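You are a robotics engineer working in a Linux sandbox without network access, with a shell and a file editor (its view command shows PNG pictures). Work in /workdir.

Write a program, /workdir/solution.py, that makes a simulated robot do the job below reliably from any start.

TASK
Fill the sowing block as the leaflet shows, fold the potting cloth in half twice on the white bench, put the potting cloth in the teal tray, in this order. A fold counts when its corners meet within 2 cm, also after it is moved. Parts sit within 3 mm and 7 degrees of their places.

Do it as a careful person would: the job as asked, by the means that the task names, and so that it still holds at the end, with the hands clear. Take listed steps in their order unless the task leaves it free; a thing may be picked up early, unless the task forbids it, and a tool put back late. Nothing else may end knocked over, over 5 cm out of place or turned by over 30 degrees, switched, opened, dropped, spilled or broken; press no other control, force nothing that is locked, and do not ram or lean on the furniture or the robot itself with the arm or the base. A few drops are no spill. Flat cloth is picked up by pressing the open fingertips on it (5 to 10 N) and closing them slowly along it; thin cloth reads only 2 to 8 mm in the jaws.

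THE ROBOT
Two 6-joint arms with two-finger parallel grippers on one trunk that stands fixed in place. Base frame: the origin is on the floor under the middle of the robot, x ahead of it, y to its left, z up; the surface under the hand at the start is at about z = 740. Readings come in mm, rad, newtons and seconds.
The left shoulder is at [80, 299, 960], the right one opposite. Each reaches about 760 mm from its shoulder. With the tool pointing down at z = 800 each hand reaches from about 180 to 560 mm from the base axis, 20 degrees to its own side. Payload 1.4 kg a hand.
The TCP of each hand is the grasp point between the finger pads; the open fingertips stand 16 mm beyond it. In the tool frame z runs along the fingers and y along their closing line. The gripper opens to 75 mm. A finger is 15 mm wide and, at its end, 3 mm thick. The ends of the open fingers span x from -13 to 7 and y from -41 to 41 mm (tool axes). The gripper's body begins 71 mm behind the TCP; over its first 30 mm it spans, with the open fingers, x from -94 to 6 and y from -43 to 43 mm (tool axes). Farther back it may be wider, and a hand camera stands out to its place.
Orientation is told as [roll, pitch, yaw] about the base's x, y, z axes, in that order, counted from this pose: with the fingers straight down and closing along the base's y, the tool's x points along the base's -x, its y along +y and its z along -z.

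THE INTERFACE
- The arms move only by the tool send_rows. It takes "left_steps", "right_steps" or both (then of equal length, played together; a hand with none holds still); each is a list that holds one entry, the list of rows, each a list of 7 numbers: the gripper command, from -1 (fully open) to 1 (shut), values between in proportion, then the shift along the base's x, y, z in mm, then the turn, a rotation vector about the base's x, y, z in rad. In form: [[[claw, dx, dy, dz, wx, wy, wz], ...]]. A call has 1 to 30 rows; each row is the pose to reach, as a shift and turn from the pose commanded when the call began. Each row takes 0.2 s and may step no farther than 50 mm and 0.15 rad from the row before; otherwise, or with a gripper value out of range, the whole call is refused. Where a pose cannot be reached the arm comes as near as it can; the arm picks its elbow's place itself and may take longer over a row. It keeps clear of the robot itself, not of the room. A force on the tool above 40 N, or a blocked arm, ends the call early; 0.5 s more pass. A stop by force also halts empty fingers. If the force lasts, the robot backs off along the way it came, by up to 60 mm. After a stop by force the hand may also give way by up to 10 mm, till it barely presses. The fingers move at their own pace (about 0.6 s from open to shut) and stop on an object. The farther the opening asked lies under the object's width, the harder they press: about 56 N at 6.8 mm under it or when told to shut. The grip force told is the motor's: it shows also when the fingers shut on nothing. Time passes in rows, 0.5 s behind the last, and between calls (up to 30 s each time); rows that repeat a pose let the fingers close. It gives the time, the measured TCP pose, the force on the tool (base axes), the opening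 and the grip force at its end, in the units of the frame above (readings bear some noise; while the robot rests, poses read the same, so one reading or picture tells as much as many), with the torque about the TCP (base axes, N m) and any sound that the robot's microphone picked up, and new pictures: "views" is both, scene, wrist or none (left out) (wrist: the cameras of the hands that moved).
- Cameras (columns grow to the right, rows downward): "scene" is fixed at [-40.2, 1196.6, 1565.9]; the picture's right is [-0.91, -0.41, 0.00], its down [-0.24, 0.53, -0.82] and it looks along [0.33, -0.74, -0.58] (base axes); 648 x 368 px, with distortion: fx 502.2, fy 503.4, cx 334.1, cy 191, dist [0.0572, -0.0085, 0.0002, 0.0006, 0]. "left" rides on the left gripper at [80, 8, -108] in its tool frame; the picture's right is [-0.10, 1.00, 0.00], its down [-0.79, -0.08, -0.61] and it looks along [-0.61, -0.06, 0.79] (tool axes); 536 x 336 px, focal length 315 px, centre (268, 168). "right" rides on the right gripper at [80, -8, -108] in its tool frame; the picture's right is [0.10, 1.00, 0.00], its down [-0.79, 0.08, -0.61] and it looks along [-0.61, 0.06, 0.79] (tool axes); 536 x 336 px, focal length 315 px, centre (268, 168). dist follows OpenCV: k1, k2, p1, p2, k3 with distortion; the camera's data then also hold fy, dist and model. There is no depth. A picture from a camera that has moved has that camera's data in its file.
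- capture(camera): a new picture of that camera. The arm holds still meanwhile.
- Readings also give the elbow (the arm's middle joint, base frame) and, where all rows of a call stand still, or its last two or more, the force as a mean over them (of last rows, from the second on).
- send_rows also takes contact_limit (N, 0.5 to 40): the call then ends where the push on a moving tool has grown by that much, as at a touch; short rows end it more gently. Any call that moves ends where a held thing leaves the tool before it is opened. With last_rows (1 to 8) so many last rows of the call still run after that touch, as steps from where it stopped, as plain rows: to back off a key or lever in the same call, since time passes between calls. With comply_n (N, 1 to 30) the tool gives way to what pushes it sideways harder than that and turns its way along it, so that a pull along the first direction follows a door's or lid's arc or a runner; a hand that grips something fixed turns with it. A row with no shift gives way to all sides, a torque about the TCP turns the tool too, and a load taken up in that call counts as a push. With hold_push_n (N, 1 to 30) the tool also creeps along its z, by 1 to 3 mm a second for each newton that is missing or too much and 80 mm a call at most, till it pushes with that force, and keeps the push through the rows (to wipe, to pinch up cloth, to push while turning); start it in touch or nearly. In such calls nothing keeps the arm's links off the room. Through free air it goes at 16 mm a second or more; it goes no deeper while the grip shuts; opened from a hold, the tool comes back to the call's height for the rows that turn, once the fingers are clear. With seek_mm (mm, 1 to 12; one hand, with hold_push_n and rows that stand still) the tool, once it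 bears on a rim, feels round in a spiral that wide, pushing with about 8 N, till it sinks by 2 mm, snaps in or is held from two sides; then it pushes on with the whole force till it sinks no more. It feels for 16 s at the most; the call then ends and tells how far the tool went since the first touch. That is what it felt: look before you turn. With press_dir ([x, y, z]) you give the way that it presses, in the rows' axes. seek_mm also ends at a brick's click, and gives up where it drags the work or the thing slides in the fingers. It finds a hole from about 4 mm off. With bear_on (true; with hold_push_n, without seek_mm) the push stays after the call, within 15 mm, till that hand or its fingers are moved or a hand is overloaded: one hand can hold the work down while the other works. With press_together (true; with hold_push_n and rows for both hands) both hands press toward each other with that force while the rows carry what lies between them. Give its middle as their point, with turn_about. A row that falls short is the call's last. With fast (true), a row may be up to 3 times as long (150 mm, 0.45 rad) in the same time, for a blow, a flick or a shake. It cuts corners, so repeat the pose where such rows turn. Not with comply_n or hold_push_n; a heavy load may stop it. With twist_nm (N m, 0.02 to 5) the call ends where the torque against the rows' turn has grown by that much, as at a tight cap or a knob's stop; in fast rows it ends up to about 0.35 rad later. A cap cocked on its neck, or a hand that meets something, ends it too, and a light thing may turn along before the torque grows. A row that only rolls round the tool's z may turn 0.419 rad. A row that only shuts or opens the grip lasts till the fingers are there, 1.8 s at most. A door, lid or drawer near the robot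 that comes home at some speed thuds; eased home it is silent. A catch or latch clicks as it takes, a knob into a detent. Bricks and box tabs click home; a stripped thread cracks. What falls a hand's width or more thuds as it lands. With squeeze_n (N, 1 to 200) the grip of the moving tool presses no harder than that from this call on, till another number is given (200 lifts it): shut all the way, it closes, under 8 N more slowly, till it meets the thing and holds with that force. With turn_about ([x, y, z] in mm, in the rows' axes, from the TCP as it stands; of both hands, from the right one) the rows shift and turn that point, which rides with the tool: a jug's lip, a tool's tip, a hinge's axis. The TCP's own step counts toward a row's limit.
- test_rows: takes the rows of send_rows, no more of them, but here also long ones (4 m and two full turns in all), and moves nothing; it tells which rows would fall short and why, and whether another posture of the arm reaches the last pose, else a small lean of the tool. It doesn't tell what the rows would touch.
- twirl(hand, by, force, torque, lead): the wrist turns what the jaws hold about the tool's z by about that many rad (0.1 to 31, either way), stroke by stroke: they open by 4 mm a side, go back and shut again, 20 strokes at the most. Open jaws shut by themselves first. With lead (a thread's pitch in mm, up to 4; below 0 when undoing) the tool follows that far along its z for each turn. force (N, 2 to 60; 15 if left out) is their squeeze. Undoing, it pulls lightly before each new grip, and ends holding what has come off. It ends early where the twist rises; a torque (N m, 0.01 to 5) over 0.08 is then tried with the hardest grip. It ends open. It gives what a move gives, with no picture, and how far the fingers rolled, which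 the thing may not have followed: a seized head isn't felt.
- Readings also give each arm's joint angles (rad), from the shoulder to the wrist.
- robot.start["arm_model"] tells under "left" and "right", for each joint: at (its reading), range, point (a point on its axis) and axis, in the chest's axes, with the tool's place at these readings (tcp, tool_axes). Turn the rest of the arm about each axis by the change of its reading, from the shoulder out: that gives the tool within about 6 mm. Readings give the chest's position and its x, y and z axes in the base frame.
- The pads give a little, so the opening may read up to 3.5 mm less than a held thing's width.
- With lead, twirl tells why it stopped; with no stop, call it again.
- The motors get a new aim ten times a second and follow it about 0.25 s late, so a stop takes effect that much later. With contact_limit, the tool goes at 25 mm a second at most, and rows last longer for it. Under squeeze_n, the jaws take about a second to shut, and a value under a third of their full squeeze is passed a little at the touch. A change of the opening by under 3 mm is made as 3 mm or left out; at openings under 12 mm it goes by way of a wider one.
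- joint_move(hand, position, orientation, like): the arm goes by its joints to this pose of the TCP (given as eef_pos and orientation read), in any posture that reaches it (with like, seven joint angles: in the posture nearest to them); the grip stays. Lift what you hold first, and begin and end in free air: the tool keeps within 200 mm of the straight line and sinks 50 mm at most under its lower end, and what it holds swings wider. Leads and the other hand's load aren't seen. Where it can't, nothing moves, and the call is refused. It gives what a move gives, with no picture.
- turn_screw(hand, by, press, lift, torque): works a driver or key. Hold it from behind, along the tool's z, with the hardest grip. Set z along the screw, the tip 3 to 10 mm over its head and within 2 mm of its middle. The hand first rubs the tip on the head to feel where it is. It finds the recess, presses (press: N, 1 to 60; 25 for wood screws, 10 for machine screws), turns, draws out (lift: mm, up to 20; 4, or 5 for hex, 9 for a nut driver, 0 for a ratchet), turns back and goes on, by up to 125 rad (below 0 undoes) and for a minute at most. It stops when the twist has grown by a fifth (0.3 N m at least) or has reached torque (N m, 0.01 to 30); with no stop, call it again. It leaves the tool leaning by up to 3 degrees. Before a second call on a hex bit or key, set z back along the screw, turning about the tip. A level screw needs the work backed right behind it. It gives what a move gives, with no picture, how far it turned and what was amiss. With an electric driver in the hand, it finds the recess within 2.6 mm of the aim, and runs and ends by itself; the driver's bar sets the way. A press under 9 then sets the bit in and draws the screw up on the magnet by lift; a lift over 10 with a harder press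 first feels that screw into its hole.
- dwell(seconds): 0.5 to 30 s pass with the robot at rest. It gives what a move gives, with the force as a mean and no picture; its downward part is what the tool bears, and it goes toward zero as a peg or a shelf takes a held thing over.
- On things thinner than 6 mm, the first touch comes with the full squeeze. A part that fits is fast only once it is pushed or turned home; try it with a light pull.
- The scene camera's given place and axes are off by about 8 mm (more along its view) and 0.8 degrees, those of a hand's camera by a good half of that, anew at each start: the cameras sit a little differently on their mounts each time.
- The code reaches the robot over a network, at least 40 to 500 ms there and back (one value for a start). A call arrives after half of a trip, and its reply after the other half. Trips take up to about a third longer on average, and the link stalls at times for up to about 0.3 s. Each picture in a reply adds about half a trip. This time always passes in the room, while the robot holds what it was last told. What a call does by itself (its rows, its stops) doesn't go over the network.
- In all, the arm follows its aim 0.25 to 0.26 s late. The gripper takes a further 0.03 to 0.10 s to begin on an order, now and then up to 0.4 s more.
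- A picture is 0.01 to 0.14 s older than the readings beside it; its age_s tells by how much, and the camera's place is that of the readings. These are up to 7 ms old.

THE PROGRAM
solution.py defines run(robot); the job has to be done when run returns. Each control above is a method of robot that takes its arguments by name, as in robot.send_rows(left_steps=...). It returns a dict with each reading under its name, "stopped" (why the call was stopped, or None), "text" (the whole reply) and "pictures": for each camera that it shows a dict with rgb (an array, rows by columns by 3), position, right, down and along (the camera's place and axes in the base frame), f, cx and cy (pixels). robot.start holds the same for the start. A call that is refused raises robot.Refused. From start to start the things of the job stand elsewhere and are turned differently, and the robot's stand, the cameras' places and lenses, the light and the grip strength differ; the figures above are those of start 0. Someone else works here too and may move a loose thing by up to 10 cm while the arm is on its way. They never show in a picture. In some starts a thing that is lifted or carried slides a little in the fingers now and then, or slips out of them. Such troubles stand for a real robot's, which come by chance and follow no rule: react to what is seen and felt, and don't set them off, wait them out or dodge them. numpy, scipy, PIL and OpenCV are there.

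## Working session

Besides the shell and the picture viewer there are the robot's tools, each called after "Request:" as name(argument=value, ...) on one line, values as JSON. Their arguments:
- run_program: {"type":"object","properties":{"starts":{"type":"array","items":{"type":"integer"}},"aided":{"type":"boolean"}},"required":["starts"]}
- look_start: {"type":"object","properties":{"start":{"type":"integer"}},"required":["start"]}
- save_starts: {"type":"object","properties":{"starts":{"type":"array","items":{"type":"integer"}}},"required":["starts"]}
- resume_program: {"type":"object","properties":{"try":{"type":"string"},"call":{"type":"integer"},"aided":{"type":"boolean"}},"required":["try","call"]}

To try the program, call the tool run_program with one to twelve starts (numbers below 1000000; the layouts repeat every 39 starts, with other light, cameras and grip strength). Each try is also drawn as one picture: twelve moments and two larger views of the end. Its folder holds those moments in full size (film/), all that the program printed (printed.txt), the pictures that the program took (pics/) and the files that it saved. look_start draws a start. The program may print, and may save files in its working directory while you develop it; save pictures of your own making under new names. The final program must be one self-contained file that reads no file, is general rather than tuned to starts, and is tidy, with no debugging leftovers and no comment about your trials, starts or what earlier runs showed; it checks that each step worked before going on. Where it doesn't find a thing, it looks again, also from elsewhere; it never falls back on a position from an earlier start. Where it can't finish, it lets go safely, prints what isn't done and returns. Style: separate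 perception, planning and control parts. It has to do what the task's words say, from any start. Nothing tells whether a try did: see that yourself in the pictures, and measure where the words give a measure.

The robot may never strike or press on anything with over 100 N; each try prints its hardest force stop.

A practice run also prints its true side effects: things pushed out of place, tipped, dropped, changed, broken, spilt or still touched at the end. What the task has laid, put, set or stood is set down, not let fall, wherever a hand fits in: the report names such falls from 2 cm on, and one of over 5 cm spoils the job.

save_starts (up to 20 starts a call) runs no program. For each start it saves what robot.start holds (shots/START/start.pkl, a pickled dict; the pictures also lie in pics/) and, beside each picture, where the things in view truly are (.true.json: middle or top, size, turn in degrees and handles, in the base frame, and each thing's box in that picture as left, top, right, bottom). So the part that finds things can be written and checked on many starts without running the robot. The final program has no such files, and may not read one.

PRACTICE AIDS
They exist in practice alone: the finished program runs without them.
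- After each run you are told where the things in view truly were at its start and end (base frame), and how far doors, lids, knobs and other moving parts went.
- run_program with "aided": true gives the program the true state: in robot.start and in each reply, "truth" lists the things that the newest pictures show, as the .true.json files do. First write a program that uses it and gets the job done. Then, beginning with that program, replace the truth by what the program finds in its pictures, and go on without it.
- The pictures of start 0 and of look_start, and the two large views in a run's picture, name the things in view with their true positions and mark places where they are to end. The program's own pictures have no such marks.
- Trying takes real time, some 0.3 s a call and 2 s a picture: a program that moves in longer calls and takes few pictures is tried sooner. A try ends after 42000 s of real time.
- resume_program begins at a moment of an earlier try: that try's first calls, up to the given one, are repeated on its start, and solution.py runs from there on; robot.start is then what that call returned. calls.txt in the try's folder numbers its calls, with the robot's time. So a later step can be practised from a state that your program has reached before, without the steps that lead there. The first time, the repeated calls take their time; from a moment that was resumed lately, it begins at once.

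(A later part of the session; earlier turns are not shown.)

View /workdir/view/a.png

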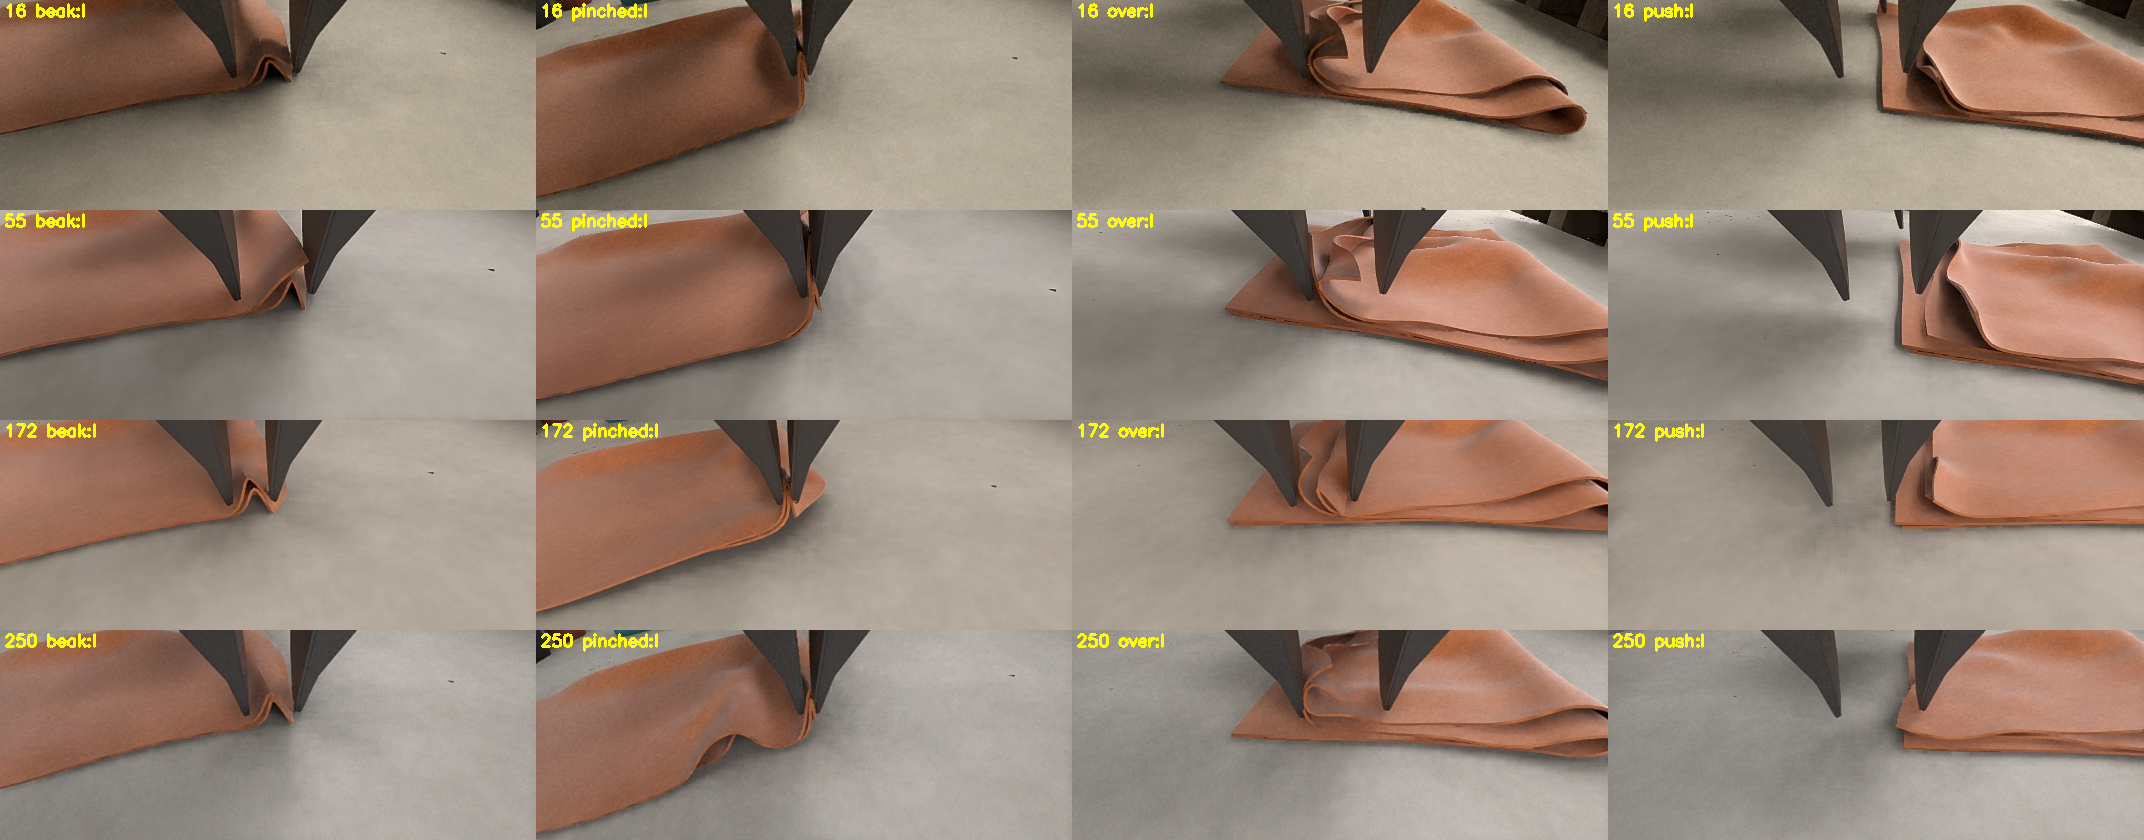

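```bash
cd /workdir; cat dev/cm.py; cat dev/x6.py
```

```text
def first_fold(site, rigs, cloth, shifts=(-3, -3), reach=(126, -134), leans=(20, 20)):
    spots = apply(cloth.frame, [[shifts[0], reach[0], 0], [shifts[1], reach[1], 0]])
    fold = Fold(site, rigs, spots, np.array([-1, -1]), (48, 48), cloth.frame[:3, 0], Cloth.OPEN.half)
    liked = np.r_[max(site.edge + 30, 320), -60, np.array([0, 12, 12, 12, 12, 0, 0, 0, 0, *leans]) * DEG]
    return fold, fold.plan(liked, np.r_[20, 70, np.array([6, 6, 6, 8, 8, 10, 10, 10, 10, 8, 8]) * DEG], 3 * DEG)

def face_tool(tips, angles, facing, gap=0.0):
    """angles: heading of the closing line, lean toward it, tilt; tips: the first finger's."""
    leaning = about(2, angles[..., 0]) @ about(1, -angles[..., 1]); last = about(1, np.pi - angles[..., 2]) if facing else about(1, np.pi) @ about(2, angles[..., 2])
    return Hand.on_tips(tips + leaning[..., 0] * np.asarray(gap)[..., None] / 2, leaning @ about(2, (facing or 1) * np.pi / 2) @ last)

def hands_apart(a, ga, b, gb):
    A, B = Hand.balls(ga)[:-1], Hand.balls(gb)[:-1]
    return room_between((apply(a, A[:, :3]), A[:, 3]), (apply(b, B[:, :3]), B[:, 3]))

class Flip:
    """left hand at the open corner, right hand at the tube"""
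    FACINGS = (-1, 1)
    def __init__(s, site, rigs, corner, width, yaw, v):
        s.site, s.rigs, s.v, s.ends, s.yaw, s.width = site, rigs, v, None, yaw, width
        s.K = frame_at(corner, yaw); s.gaps = (v['G'], v['GT']); s.ys = (-v['side'], v['inset'] - width); s.firsts = (v['over'] + 1.2, v['along'])
        s.legs = [f + g for f, g in zip(s.firsts, s.gaps)]
    def angles(s, values, hand, weights):
        return np.asarray(weights) @ values[..., 9 * hand:9 * hand + 9].reshape(values.shape[:-1] + (3, 3)) + [s.yaw, 0, 0]
    def closing(s, values, h, gaps):
        gaps = np.asarray(gaps, float); an = s.angles(values, h, [[1, 0, 0]] * len(gaps)); an[..., 1] += np.arctan((s.v['d'], s.v['dT'])[h] / np.maximum(gaps, s.v['gmin']))
        return face_tool(apply(s.K, np.c_[s.legs[h] + s.v['extra'] * (1 - gaps / s.gaps[h]), s.ys[h] + 0 * gaps, 2 + 0 * gaps]), an, s.FACINGS[h], -gaps)
    def pinch(s, values):
        """above, near, on the cloth"""
        return [shifted(s.closing(values, h, [s.gaps[h]] * 3), np.outer([110, 45, 0], UP) + np.outer([25, 0, 0], s.K[:3, 1]) * (1 - 2 * h)) for h in (0, 1)]
    def release(s, values, ends):
        """4 opening, swept, up"""
        v = s.v; out = []; k = np.array([.25, .5, .75, 1, 1, 1])
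        for h, c in enumerate(s.carry(values, [2], ends)):
            an = s.angles(values, h, [[0, 0, 1]] * 6); an[..., 1] += k * (-v['lean2'] * DEG - an[..., 1]); tip = apply(c, 16 * UP) * [1, 1, 0] + (Cloth.TOP + 8) * UP
            tips = tip + np.outer(k * (v['hz'] - 8) + [0, 0, 0, 0, 0, 80], UP) + np.outer(k * v['front'] + np.array([0, 0, 0, 0, 1, 1]) * v['sweep'], s.K[:3, 0])
            out.append(face_tool(tips, an, s.FACINGS[h], -k * v['open']))
        return out
    def carry(s, values, shares, ends=None, gap=0.):
        """shares: 0 start, 1 hang, 2 end"""
        v = s.v; shares = np.asarray(shares, float); w = np.stack([np.interp(shares, [0, 1, 2], e) for e in np.eye(3)], -1); out = []; x = values[..., 18:19]; ahead = s.K[:3, 0]
        knots = [0, .15, 1, 1.35, 1.7, 2]; p = np.stack([np.interp(shares, knots, e) for e in np.eye(6)], -1)
        for h in (0, 1):
            y = s.ys[h] + h * v['slack']; a = apply(s.K, [s.legs[h] + v['extra'], s.ys[h], 0]) + 0 * x; R = v['H'] - s.legs[h]; base = apply(s.K, [0, y, 0]) + ahead * x
            c = base + ahead * (200 - s.legs[h]) + 8 * UP if ends is None else ends[h] + 0 * x; fold = c - ahead * (162 - s.legs[h]) - 8 * UP; r = 150 - s.legs[h]
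            pts = [a, a + 18 * UP - 8 * ahead + (y - s.ys[h]) * s.K[:3, 1], base + R * UP, fold + .25 * r * ahead + .97 * r * UP, fold + .8 * r * ahead + .58 * r * UP, c]
            an = s.angles(values, h, w); an[..., 1] += w[:, 0] * np.arctan((v['d'], v['dT'])[h] / v['gmin']); out.append(face_tool(p @ np.stack(pts, -2), an, s.FACINGS[h], -gap))
        return out
    def strains(s, values):
        v = s.v; L, R = s.rigs; carry, pinch = s.carry(values, [0, .5, 1, 1.35, 1.7, 2], s.ends), s.pinch(values); opened = s.release(values, s.ends)
        tools = [np.concatenate([p, c, o[:, 3:]], 1) for p, c, o in zip(pinch, carry, opened)]
        (sl, jl), (sr, jr) = [s.site.strains(rig, t, 30) for rig, t in zip(s.rigs, tools)]
        s.parts = dict(left=sl, right=sr, arms=(12 - room_between(arm_balls(L.kinematics, jl), arm_balls(R.kinematics, jr))) / 4, hands=(14 - hands_apart(tools[0][:, 1:], 20, tools[1][:, 1:], 20)) / 2)
        return np.concatenate([np.maximum(p, 0).reshape(len(values), -1) for p in s.parts.values()], 1)
    def plan(s):
        v = s.v; a, b = v['tilts']; liked = np.r_[np.array([0, 0, a, 0, -5, a, 0, -v['lean'], a, 0, 0, b, 0, -5, b, 0, -v['lean'], b]) * DEG, -45]
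        leeway = np.r_[np.array([3, .1, 6, 10, 15, 6, 6, 6, 6] * 2) * DEG, 25]
        if s.ends is not None:
            free = np.isin(np.arange(19), (6, 7, 8, 15, 16, 17)); liked = np.where(free, liked, s.values); leeway = np.where(free, leeway, leeway / 300)
        s.values, strain = best_values(lambda x: (s.strains(x), np.c_[(x - liked) / leeway, (x[:, [8, 17]] - x[:, [2, 11]]) / (5 * DEG)]), [liked], leeway); return strain
    def tell(s):
        s.strains(s.values[None]); return ints(s.values / np.r_[[DEG] * 18, 1]) + ' ' + ' '.join('%s%s=%.1f' % (k, [int(i) for i in np.unravel_index(p.argmax(), p.shape)[1:]], p.max()) for k, p in s.parts.items() if p.max() > .7)

def drift_pinch(press, tools, ends):
    b = press.body
    for _ in range(4):
        count = max(1, int(max(arm.opening - ends[arm] for arm in tools) / 4)); ways = {arm: arm.rig.joints_for(f(np.linspace(arm.opening, ends[arm], count + 1)[1:])) for arm, f in tools.items()}
        done = b.play({arm: way + arm.bearing(way, press.force) for arm, way in ways.items()}, ends, rest=3, touching=True, squeeze_n=200)
        press.joints = {arm: arm.rig.joints_for(f([ends[arm] if done else arm.gap]))[0] for arm, f in tools.items()}
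        if done: break
        press.bear(press.force, {arm: arm.gap for arm in ways}, rest=1)

BASE = dict(G=46, over=-4, d=2.5, dT=0, gmin=12, side=17, along=10, GT=46, inset=13, F=12, extra=3, tilts=(22, 12), lean=30, slack=8, H=170, short=0, open=28, lean2=10, hz=9, front=10, sweep=60, goal=(527, -106, 0))
def corners(F): return np.array(F.robot.T['potting cloth']['own_corners'])
def flip_for(F, v, corner=None):
    c = F.cloth; P = apply(np.linalg.inv(c.frame), c.points); K = apply(c.frame, [P[4, 0], P[5, 1] + 2, 0]); T = apply(c.frame, [P[10, 0], P[9, 1], 0])
    if corner is not None: say('RESULT seen', ints(K - corner)); K = corner
    flip = Flip(F.watch.site, F.rigs, K, (K - T) @ c.frame[:3, 0], heading(-c.frame[:3, 1]), v); return flip, flip.plan()
def classic(F, v):
    b = F.body; L, R = b.arms; goal = np.array([*v['goal'][:2], (v['goal'][2] + 90) * DEG])
    for attempt in range(4):
        miss = place_of(F.cloth.frame) - goal
        if abs(wrap(miss[2])) < 10 * DEG and np.abs(miss[:2]).max() < 18: break
        F.slide(goal, [12, 12, 5 * DEG])
    flip, strain = flip_for(F, v, corners(F)[0]); x = flip.values; say('RESULT plan %.1f' % strain, flip.tell())
    if strain > 3: return
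    fmt = lambda P: ' '.join(ints(p).replace(' ', ',') for p in P); rel = lambda fr, idx: fmt(apply(np.linalg.inv(fr), corners(F)[idx])); near, far = [0, 3], [1, 2]; flat = rel(flip.K, [0, 3, 1, 2])
    pinch = dict(zip(b.arms, flip.pinch(x))); F.hover({a: p[:2] for a, p in pinch.items()}, flip.gaps)
    press = Press(b, {a: p[2] for a, p in pinch.items()}, v['F']); SHOT('press')
    def tips():
        t = apply(np.linalg.inv(flip.K), apply(L.pose, [[5.9, k * (L.gap / 2 + 1.2), 16] for k in (1, -1)])); t = t[np.argsort(t[:, 0])]; return 'A %.1f,%.1f,%.1f B %.1f,%.1f' % (*t[0], t[1, 0], t[1, 2])
    tools = {a: (lambda g, h=h: flip.closing(x, h, g)) for h, a in enumerate(b.arms)}; at = tips()
    drift_pinch(press, tools, {a: g - 18. for a, g in zip(b.arms, flip.gaps)}); SHOT('beak'); say('RESULT press', at, '|', tips(), rel(flip.K, [0, 3, 1, 2]))
    drift_pinch(press, tools, dict.fromkeys(b.arms, 0.)); press.ease()
    go = lambda sh, ends=None, **k: b.follow_all(dict(zip(b.arms, flip.carry(x, sh, ends))), 20, **k)
    go([0.15], touching=True, rest=1); SHOT('pinched'); say('RESULT flat', flat, 'pinched', L.gap, R.gap, rel(flip.K, [0, 3, 1, 2]))
    if min(L.gap, R.gap) < .7: return
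    held = lambda: fmt((corners(F)[near] - apply(L.pose, 16 * UP)) @ flip.K[:3, :3])
    go(np.linspace(0.3, 1, 6), rest=1); SHOT('hang'); say('RESULT hang', L.gap, R.gap, held(), 'far', rel(flip.K, far))
    def ends():
        E = frame_at(corners(F)[far].mean(0), flip.yaw); return [apply(E, [-flip.legs[h] - v['short'], flip.ys[h] + h * v['slack'], 8]) for h in (0, 1)]
    e = flip.ends = ends(); strain = flip.plan(); x = flip.values; say('RESULT replan %.1f' % strain, flip.tell()[14:]); go(np.linspace(1.1, 1.7, 7), e, rest=1); SHOT('in'); mid = rel(flip.K, far)
    e = ends(); go(np.linspace(1.8, 2, 3), e, rest=1); SHOT('laid'); say('RESULT mid', mid, 'laid', rel(flip.K, [0, 3, 1, 2]))
    out = dict(zip(b.arms, flip.release(x, e)))
    b.play({a: a.rig.joints_for(o[:4]) for a, o in out.items()}, dict.fromkeys(b.arms, v['open']), rest=1, touching=True); SHOT('over'); opened = rel(flip.K, near)
    b.follow_all({a: o[4:5] for a, o in out.items()}, 8, touching=True, rest=1); SHOT('push'); say('RESULT open', opened, 'swept', rel(flip.K, [0, 3, 1, 2]))
    b.follow_all({a: o[5:] for a, o in out.items()}, 15)
    E = frame_at(corners(F)[far].mean(0), flip.yaw)
    F.cloth = F.watch.find_cloth(Cloth.PACKET, E @ pose_of([-81, -85, 0])); SHOT('fold')
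def vary(F, v):
    def run():
        F.cloth = F.watch.survey(); SHOT('start'); edge = F.watch.edge
        F.fold(first_fold, np.array([max(edge + 180, 460), -40, 0]), [15, 100, 8 * DEG], 12, Cloth.STRIP); classic(F, {**BASE, **v})
    F.run = run
D=dict
V={16:D(),55:D(d=1.5,hz=12),94:D(d=3.5,lean2=20,hz=7),133:D(G=40,d=2.5,open=20),172:D(G=36,over=2,d=2,side=14,open=24,lean2=0),211:D(over=2,G=40,d=2,hz=7),250:D(G=40,d=3.2,F=16,extra=6,open=36,hz=14,lean2=0),11:D(G=52,d=2.5,open=36,sweep=75),12:D(G=40,d=1.8,F=18,lean2=25,hz=7,open=20),13:D(G=46,d=3,gmin=20,extra=8,hz=11)}
```

```bash
cd /workdir; cat dev/cw.py; wc -l src/*; cat dev/build.sh; cat dev/lg.sh
```

```text
FARM={16:(309.1,319.4),55:(306.4,332.4),94:(301.1,256.2),133:(279.7,277.1),172:(293.9,264.8),211:(303.7,253.7),250:(324.6,272.0)}
ints=lambda a:' '.join('%d'%round(v) if v==v else '-' for v in np.ravel(a))
def setup(robot):
    global SHOT
    robot,W=begin(robot); F=Folding(W); T=robot.T; F.robot=robot
    F.number=next((k for k,v in FARM.items() if np.abs(np.array(robot.start['left_eef_pos'][:2])-v).max()<1.5),W.number)
    W.places={p:pose_of([*T[p.name]['centre'][:2],BENCH]) for p in PARTS if p.name in T}; init=Site.__init__
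    def site(s,*a):
        init(s,*a); s.boxes['leaflet']=(pose_of([45,60,0])@s.boxes['leaflet'][0],s.boxes['leaflet'][1]); s.boxes['block']=(s.boxes['block'][0],np.r_[Block.HALF,15]); s.boxes.update({p.name:(P,np.array([16,16,80])) for p,P in W.places.items() if P[1,3]<260})
    Site.__init__=site
    def shot(tag):
        W.body.read(robot.dwell(seconds=.5)); robot.capture(camera='scene'); t=T['potting cloth']; C=np.array(t['own_corners']); n=_CLOCK[0]
        if tag in('pinched','hang','laid','gripped','in','beak','under','over','press','push'):
            for a in W.body.arms: robot.capture(camera=a.side)
        say('SHOT',tag,n,' '.join('%d,%d,%d'%tuple(c-[0,0,740]) for c in C),'top',int(t['top_z']-740),'g',W.left.gap,W.right.gap)
        if tag in('start','slid','fold','tray'):
            c=F.cloth; D=apply(np.linalg.inv(c.frame),C)[:,:2]; kind={Cloth.OPEN:'O',Cloth.STRIP:'S',Cloth.PACKET:'P'}[c.outline]
            d=lambda i,j:np.linalg.norm(C[i]-C[j]); sp=0 if kind=='O' else max(d(0,3),d(1,2)) if kind=='S' else max(d(i,j) for i in range(4) for j in range(4))
            say('RESULT',kind,tag,round(sp),'at',ints(place_of(c.frame)/[1,1,DEG]),'|',' '.join('%d,%d'%tuple(np.round(p)) for p in D)); say('OFFS',kind,' | '.join(map(ints,c.offsets.reshape(4,5))))
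    SHOT=shot; return F
def run(robot):
    F=setup(robot); v=dict(V[F.number]); say('RESULT',v); vary(F,v)
    try: F.run()
    except Exception: say('RESULT FAILED',traceback.format_exc()[-300:]); SHOT('end')
   152 src/00_head.py
   145 src/10_things.py
    90 src/12_parts.py
   318 src/20_see.py
   111 src/25_seeparts.py
    94 src/28_seecloth.py
   135 src/40_plan.py
   161 src/44_grasps.py
   271 src/46_folds.py
   173 src/60_control.py
    38 src/64_press.py
   197 src/70_survey.py
   172 src/74_fill.py
    74 src/76_watch.py
   135 src/78_fold.py
  2266 total
#!/bin/bash
# build.sh [experiment.py] : dev build with recorder;  build.sh final : tidy build
cd /workdir
if [ "$1" = final ]; then cat src/*.py | grep -v '# DEV$' > solution.py; else
cat src/*.py dev/devhead.py > dev/lib.py
if [ -n "$1" ]; then (cd dev; cat lib.py cals.py "$@") > solution.py; else cat dev/lib.py dev/devrun.py > solution.py; fi; fi
python3 -m py_compile solution.py
#!/bin/bash
# lg.sh RUN [pattern] : compact logs
for d in /workdir/runs/$1_start*; do echo "== ${d##*_start}"; grep -v settle $d/log.txt | grep -E "${2:-.}" | cut -c1-${3:-170} | sed 's/^\[[0-9]* [0-9]*s\] *//; s/SHOT //; s/; the commanded.*//'; done
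```

```bash
cd /workdir; cat src/00_head.py src/10_things.py
```

```text
"""Fill the sowing block, fold the potting cloth twice and put it in the teal tray.

Lengths are in mm and angles in rad. Poses are 4x4 matrices, in the base frame unless said otherwise.
The file runs from geometry and the models of the things through perception, planning and control to the job.
"""
import itertools
from dataclasses import dataclass

import cv2
import numpy as np
from scipy.optimize import least_squares
from scipy.spatial.transform import Rotation

DEG = np.pi / 180
UP = np.array([0.0, 0.0, 1.0])


class Failure(Exception):
    """A step that did not work."""


# ======================================================================================================
# Geometry
# ======================================================================================================

def rot(vector):
    return Rotation.from_rotvec(vector).as_matrix()


def rotvec(matrix):
    return Rotation.from_matrix(matrix).as_rotvec()


def unit(vectors):
    return vectors / np.maximum(np.linalg.norm(vectors, axis=-1, keepdims=True), 1e-9)


def wrap(angle):
    return (angle + np.pi) % (2 * np.pi) - np.pi


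def heading(vector):
    return np.arctan2(vector[..., 1], vector[..., 0])


def grid_of(*axes):
    """All combinations of the values on the axes, one to a row."""
    return np.stack(np.meshgrid(*axes, indexing="ij"), -1).reshape(-1, len(axes)).astype(float)


def about(axis, angles):
    """Turns about a coordinate axis, for one angle or an array of them."""
    i, j = (axis + 1) % 3, (axis + 2) % 3
    turns = np.zeros(np.shape(angles) + (3, 3))
    turns[..., axis, axis] = 1
    turns[..., i, i] = turns[..., j, j] = np.cos(angles)
    turns[..., j, i] = np.sin(angles)
    turns[..., i, j] = -np.sin(angles)
    return turns


def pose_of(position, axes=np.eye(3)):
    position = np.asarray(position, float)
    pose = np.zeros(np.broadcast_shapes(position.shape[:-1], axes.shape[:-2]) + (4, 4))
    pose[..., :3, :3], pose[..., :3, 3], pose[..., 3, 3] = axes, position, 1
    return pose


def apply(pose, points):
    """Points given in the pose's frame, in the outer frame; a stack of poses gives a stack of points."""
    points = np.asarray(points, float)
    origin = pose[..., :3, 3] if points.ndim == 1 else pose[..., None, :3, 3]
    return points @ np.swapaxes(pose[..., :3, :3], -1, -2) + origin


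def nudged(pose, twist):
    """The pose shifted by twist[:3] and turned about its own origin by twist[3:], in outer axes."""
    return pose_of(pose[..., :3, 3] + twist[..., :3], rot(twist[..., 3:]) @ pose[..., :3, :3])


def twist_between(start, end):
    turn = end[..., :3, :3] @ np.swapaxes(start[..., :3, :3], -1, -2)
    return np.concatenate([end[..., :3, 3] - start[..., :3, 3], rotvec(turn)], -1)


def shifted(pose, shift):
    return pose_of(pose[..., :3, 3] + shift, pose[..., :3, :3])


def tool_pose(position, yaw=0.0, tilt=0.0, lean=0.0):
    """Fingers down and closing across the yaw; tilt points them ahead, lean to the left."""
    return pose_of(position, about(2, yaw) @ about(0, lean) @ about(1, np.pi - np.asarray(tilt)))


def poses_between(start, end, step, turn=0.11):
    """Evenly spaced poses after start up to end."""
    twist = twist_between(start, end)
    size = np.linalg.norm(twist.reshape(-1, 2, 3), axis=2) / [step, turn]
    return np.array([nudged(start, twist * share) for share in np.linspace(0, 1, int(size.max()) + 2)[1:]])


class Kinematics:
    """An arm as heading, shoulder, elbow, wrist pitch, wrist swing and roll; works on stacks of poses."""

    LIMITS = np.array([[-2.4, 2.4], [-1.45, 1.95], [0.36, 2.7], [-1.2, 1.72], [-1.45, 1.45], [-1.93, 1.93]])

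    def __init__(self, start, side):
        model = start["arm_model"][side]
        points, axes = np.array(model["point"]), np.array(model["axis"])
        wrist = points[5] + axes[5] * ((points[6] - points[5]) @ axes[5])
        self.base = np.array(start["chest position"]) + [points[0, 0], points[0, 1], points[1, 2]]
        self.setback = np.linalg.norm((points[1] - points[0])[:2])
        self.links = np.linalg.norm([points[3] - points[1], points[4] - points[3], wrist - points[4]], axis=1)
        self.hand = np.array(model["tool_axes"]) @ (model["tcp"] - wrist)

    def chain(self, joints):
        """The places of shoulder, elbow, wrist pitch joint and wrist centre."""
        pitch = np.cumsum(joints[..., 1:4], -1)
        zero = np.zeros_like(pitch[..., :1])
        out = self.setback + np.cumsum(np.concatenate([zero, self.links * np.sin(pitch)], -1), -1)
        up = np.cumsum(np.concatenate([zero, self.links * np.cos(pitch)], -1), -1)
        return self.base + np.stack([out * np.cos(joints[..., :1]), out * np.sin(joints[..., :1]), up], -1)

    def forward(self, joints):
        axes = (about(2, joints[..., 0]) @ about(1, joints[..., 1:4].sum(-1))
                @ about(0, joints[..., 4]) @ about(2, joints[..., 5]))
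        return pose_of(self.chain(joints)[..., 3, :] + axes @ self.hand, axes)

    def inverse(self, pose):
        wrist = apply(pose, -self.hand) - self.base
        bearing = heading(wrist)
        axes = about(2, -bearing) @ pose[..., :3, :3]
        pitch = np.arctan2(axes[..., 0, 2], axes[..., 2, 2]) % (2 * np.pi)
        swing = -np.arcsin(np.clip(axes[..., 1, 2], -1, 1))
        roll = np.arctan2(axes[..., 1, 0], axes[..., 1, 1])
        upper, fore, last = self.links
        out = np.hypot(wrist[..., 0], wrist[..., 1]) - self.setback - last * np.sin(pitch)
        up = wrist[..., 2] - last * np.cos(pitch)
        elbow = np.arccos(np.clip((out**2 + up**2 - upper**2 - fore**2) / (2 * upper * fore), -1, 1))
        shoulder = np.arctan2(out, up) - np.arctan2(fore * np.sin(elbow), upper + fore * np.cos(elbow))
        return np.stack([bearing, shoulder, elbow, pitch - shoulder - elbow, swing, roll], -1)

    def levers(self, joints):
        """How hard the hand's weight turns each joint, in units of a 300 mm lever."""
        pose, chain = self.forward(joints), self.chain(joints)
        arms = apply(pose, [-44.0, 0.0, -130.0])[..., None, :] - chain
        plane = about(2, joints[..., 0])
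        swing_axis = (plane @ about(1, joints[..., 1:4].sum(-1)))[..., 0]
        axes = np.stack([plane[..., 1]] * 3 + [swing_axis], -2)
        levers = np.zeros(joints.shape)
        levers[..., 1:5] = (np.cross(arms, -UP) * axes).sum(-1) / 300
        return levers


# ======================================================================================================
# The things: hand, block and parts
# ======================================================================================================

BENCH = 740.0
TRUNK_MIDDLE, TRUNK_HALF = np.array([0.0, 0.0, 827.0]), np.array([160.0, 430.0, 33.0])


def line_points(start, end, step):
    """Points along a line, away from its ends, and its direction at each."""
    start, end = np.asarray(start, float), np.asarray(end, float)
    count = max(2, int(np.linalg.norm(end - start) / step))
    shares = np.arange(1, count + 1)[:, None] / (count + 1)
    return start + (end - start) * shares, np.tile(unit(end - start), (count, 1))


def box_distance(points, half):
    """Distance from points to a box around the origin; below zero inside."""
    beyond = np.abs(points) - half
    return np.linalg.norm(np.maximum(beyond, 0), axis=-1) + np.minimum(beyond.max(-1), 0)


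def joined(pieces):
    return tuple(np.concatenate(column) for column in zip(*pieces))


class Hand:
    """The gripper's shape in the tool frame."""

    OPEN = 75.0
    TIP = 16.0
    FINGER_OUTLINE = np.array([[6.4, 23, -50], [6, 7.2, -11.3], [5.9, 2.4, 16], [5, 0, 16], [-5.2, 0, 16],
                               [-17.2, 0, 2.9], [-40.7, 0, -33]])

    @classmethod
    def outline(cls, gap):
        corners = [(cls.FINGER_OUTLINE + [0, gap / 2, 0]) * [1, side, 1] for side in (1, -1)]
        return joined(line_points(a, b, 2.5) for finger in corners for a, b in zip(finger, finger[1:]))

    @classmethod
    def hulls(cls, gap):
        """Convex pieces that together cover what the hand's own camera sees of it."""
        tip = [[6, 0, 16], [6, 2.4, 16], [-5.2, 0, 16], [-17.2, 0, 2.9], [6, 7.2, -11.3], [6, 0, -11.3], [-27, 0, -12]]
        root = [[6, 7.2, -11.3], [6, 0, -11.3], [-27, 0, -12], [6.4, 23, -50], [6.4, 24, -70], [6, 0, -70], [-65, 0, -70]]
        plate = grid_of([8, -30], [-70, 70], [-63, -75])
        return [(np.array(piece) + [0, gap / 2, 0]) * [1, side, 1] for piece in (tip, root) for side in (1, -1)] + [plate]

    @classmethod
    def balls(cls, gap):
        """Rows of x, y, z and radius that fill the fingers, the body and the camera."""
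        rows = []
        for z in (14.5, 9, 2, -6, -15, -25, -36, -48, -58):
            back = np.interp(z, [-47, -33, -14, 4, 16], [-88, -58, -38, -19, -7])
            radius = np.interp(z, [-50, -11, 16], [23, 7.2, 2.6]) / 2
            for x in np.linspace(back + radius, 6 - radius, int((6 - back) / (4 + radius)) + 1):
                rows += [[x, side * (gap / 2 + radius), z, radius] for side in (1, -1)]
        rows += [[x, y, -77, 15] for x in (-82, -57, -32, -7) for y in (-42, -14, 14, 42)]
        rows += [[x, 0, -122, 9] for x in (0, 18, 36, 54, 72)]
        return np.array(rows + [[90, 0, -122, 24], [-44, 0, -115, 36], [-44, 0, -185, 70]])

    @classmethod
    def on_tips(cls, tips, axes):
        """Tool poses with the fingers' ends over the given points and their lowest corner at that height."""
        corners = apply(pose_of(np.zeros(3), axes), grid_of([-5.2, 5.9], [-4, 4], [0]))
        return pose_of(tips - axes[..., 2] * cls.TIP - corners[..., 2].min(-1)[..., None] * UP, axes)


class Block:
    """The sowing block. Its frame lies in the middle of its top, with y toward the colour marks."""

    HALF = np.array([128.0, 58.0])
    HEIGHT = 28.0
    TOP = BENCH + HEIGHT
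    CHAMFER = 1.2
    HOLE_DEPTH = 18.0
    HOLES = np.array([[x, y, 0.0] for y in (30, -30) for x in (-102, -51, 0, 51, 102)])
    BORES = np.array([24, 24, 24, 24, 24, 38, 32, 28, 31, 26]) / 2
    CORNERS = np.c_[HALF * [[-1, -1], [1, -1], [1, 1], [-1, 1]], np.zeros(4)]

    @classmethod
    def outline(cls, eye):
        """The edges seen from a point: points and directions."""
        pieces = []
        for a, b in zip(cls.CORNERS, np.roll(cls.CORNERS, -1, 0)):
            pieces.append(line_points(a, b, 4))
            if (eye - a) @ np.cross(b - a, UP) > 0:
                pieces.append(line_points(a - cls.HEIGHT * UP, b - cls.HEIGHT * UP, 4))
        for hole in cls.HOLES[:5]:
            mark = hole + [[-12, 16.5, 0.2], [12, 16.5, 0.2], [12, 25, 0.2], [-12, 25, 0.2]]
            pieces += [line_points(a, b, 3) for a, b in zip(mark, np.roll(mark, -1, 0))]
        turns = about(2, np.arange(32) * np.pi / 16)
        for hole, bore in zip(cls.HOLES, cls.BORES):
            inner = hole + turns[..., 0] * bore - cls.CHAMFER * UP
            covered = ((eye - inner) * turns[..., 0]).sum(1) > (eye - inner)[:, 2]
            pieces.append((np.where(covered[:, None], hole + turns[..., 0] * (bore + cls.CHAMFER), inner), turns[..., 1]))
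        return joined(pieces)

    @classmethod
    def hull(cls):
        return np.r_[cls.CORNERS, cls.CORNERS - cls.HEIGHT * UP]

    @classmethod
    def distance(cls, points):
        """Distance from points in the block's frame to its body."""
        return box_distance(points + cls.HEIGHT / 2 * UP, np.r_[cls.HALF, cls.HEIGHT / 2])


class Outline:
    """A level rectangle by half its size, with five stations on each side from +x round to -y; bulges move them outward."""

    def __init__(self, half, bulges=0.0):
        self.half = np.array(half, float)
        self.normals = np.repeat(about(2, np.arange(4) * np.pi / 2)[..., 0], 5, 0)
        along = np.cross(UP, self.normals) * np.tile([-0.9, -0.45, 0, 0.45, 0.9], 4)[:, None]
        self.points = (self.normals + along) * np.r_[half, 0] + self.normals * np.reshape(bulges, (-1, 1))


class Cloth:
    """The potting cloth with its wavy hem: open, folded once and folded twice. The last fold lies at -x of its frame."""

    TOP = BENCH + 1
    OPEN = Outline([171, 162], [[1, 0, 7, 2, 1], [-5, -12, -8, -7, 0], [1, -10, -6, -6, 2], [-1, -1, 8, 5, 5]])
    STRIP = Outline([84, 162])
    PACKET = Outline([81, 85])


class Tray:
    """The teal tray. Its frame lies on the bench under its middle."""

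    INNER = np.array([107.0, 117.0])
    OUTER = Outline(INNER + 4)
    FLOOR, RIM = BENCH + 4, BENCH + 25


def frame_at(position, yaw):
    """A level pose on the open cloth's top."""
    position = np.asarray(position, float)
    return pose_of(np.concatenate([position[..., :2], np.full(position.shape[:-1] + (1,), Cloth.TOP)], -1), about(2, yaw))


def place_of(frame):
    """The x, y and yaw of a level frame."""
    return np.r_[frame[:2, 3], heading(frame[:3, 0])]
```

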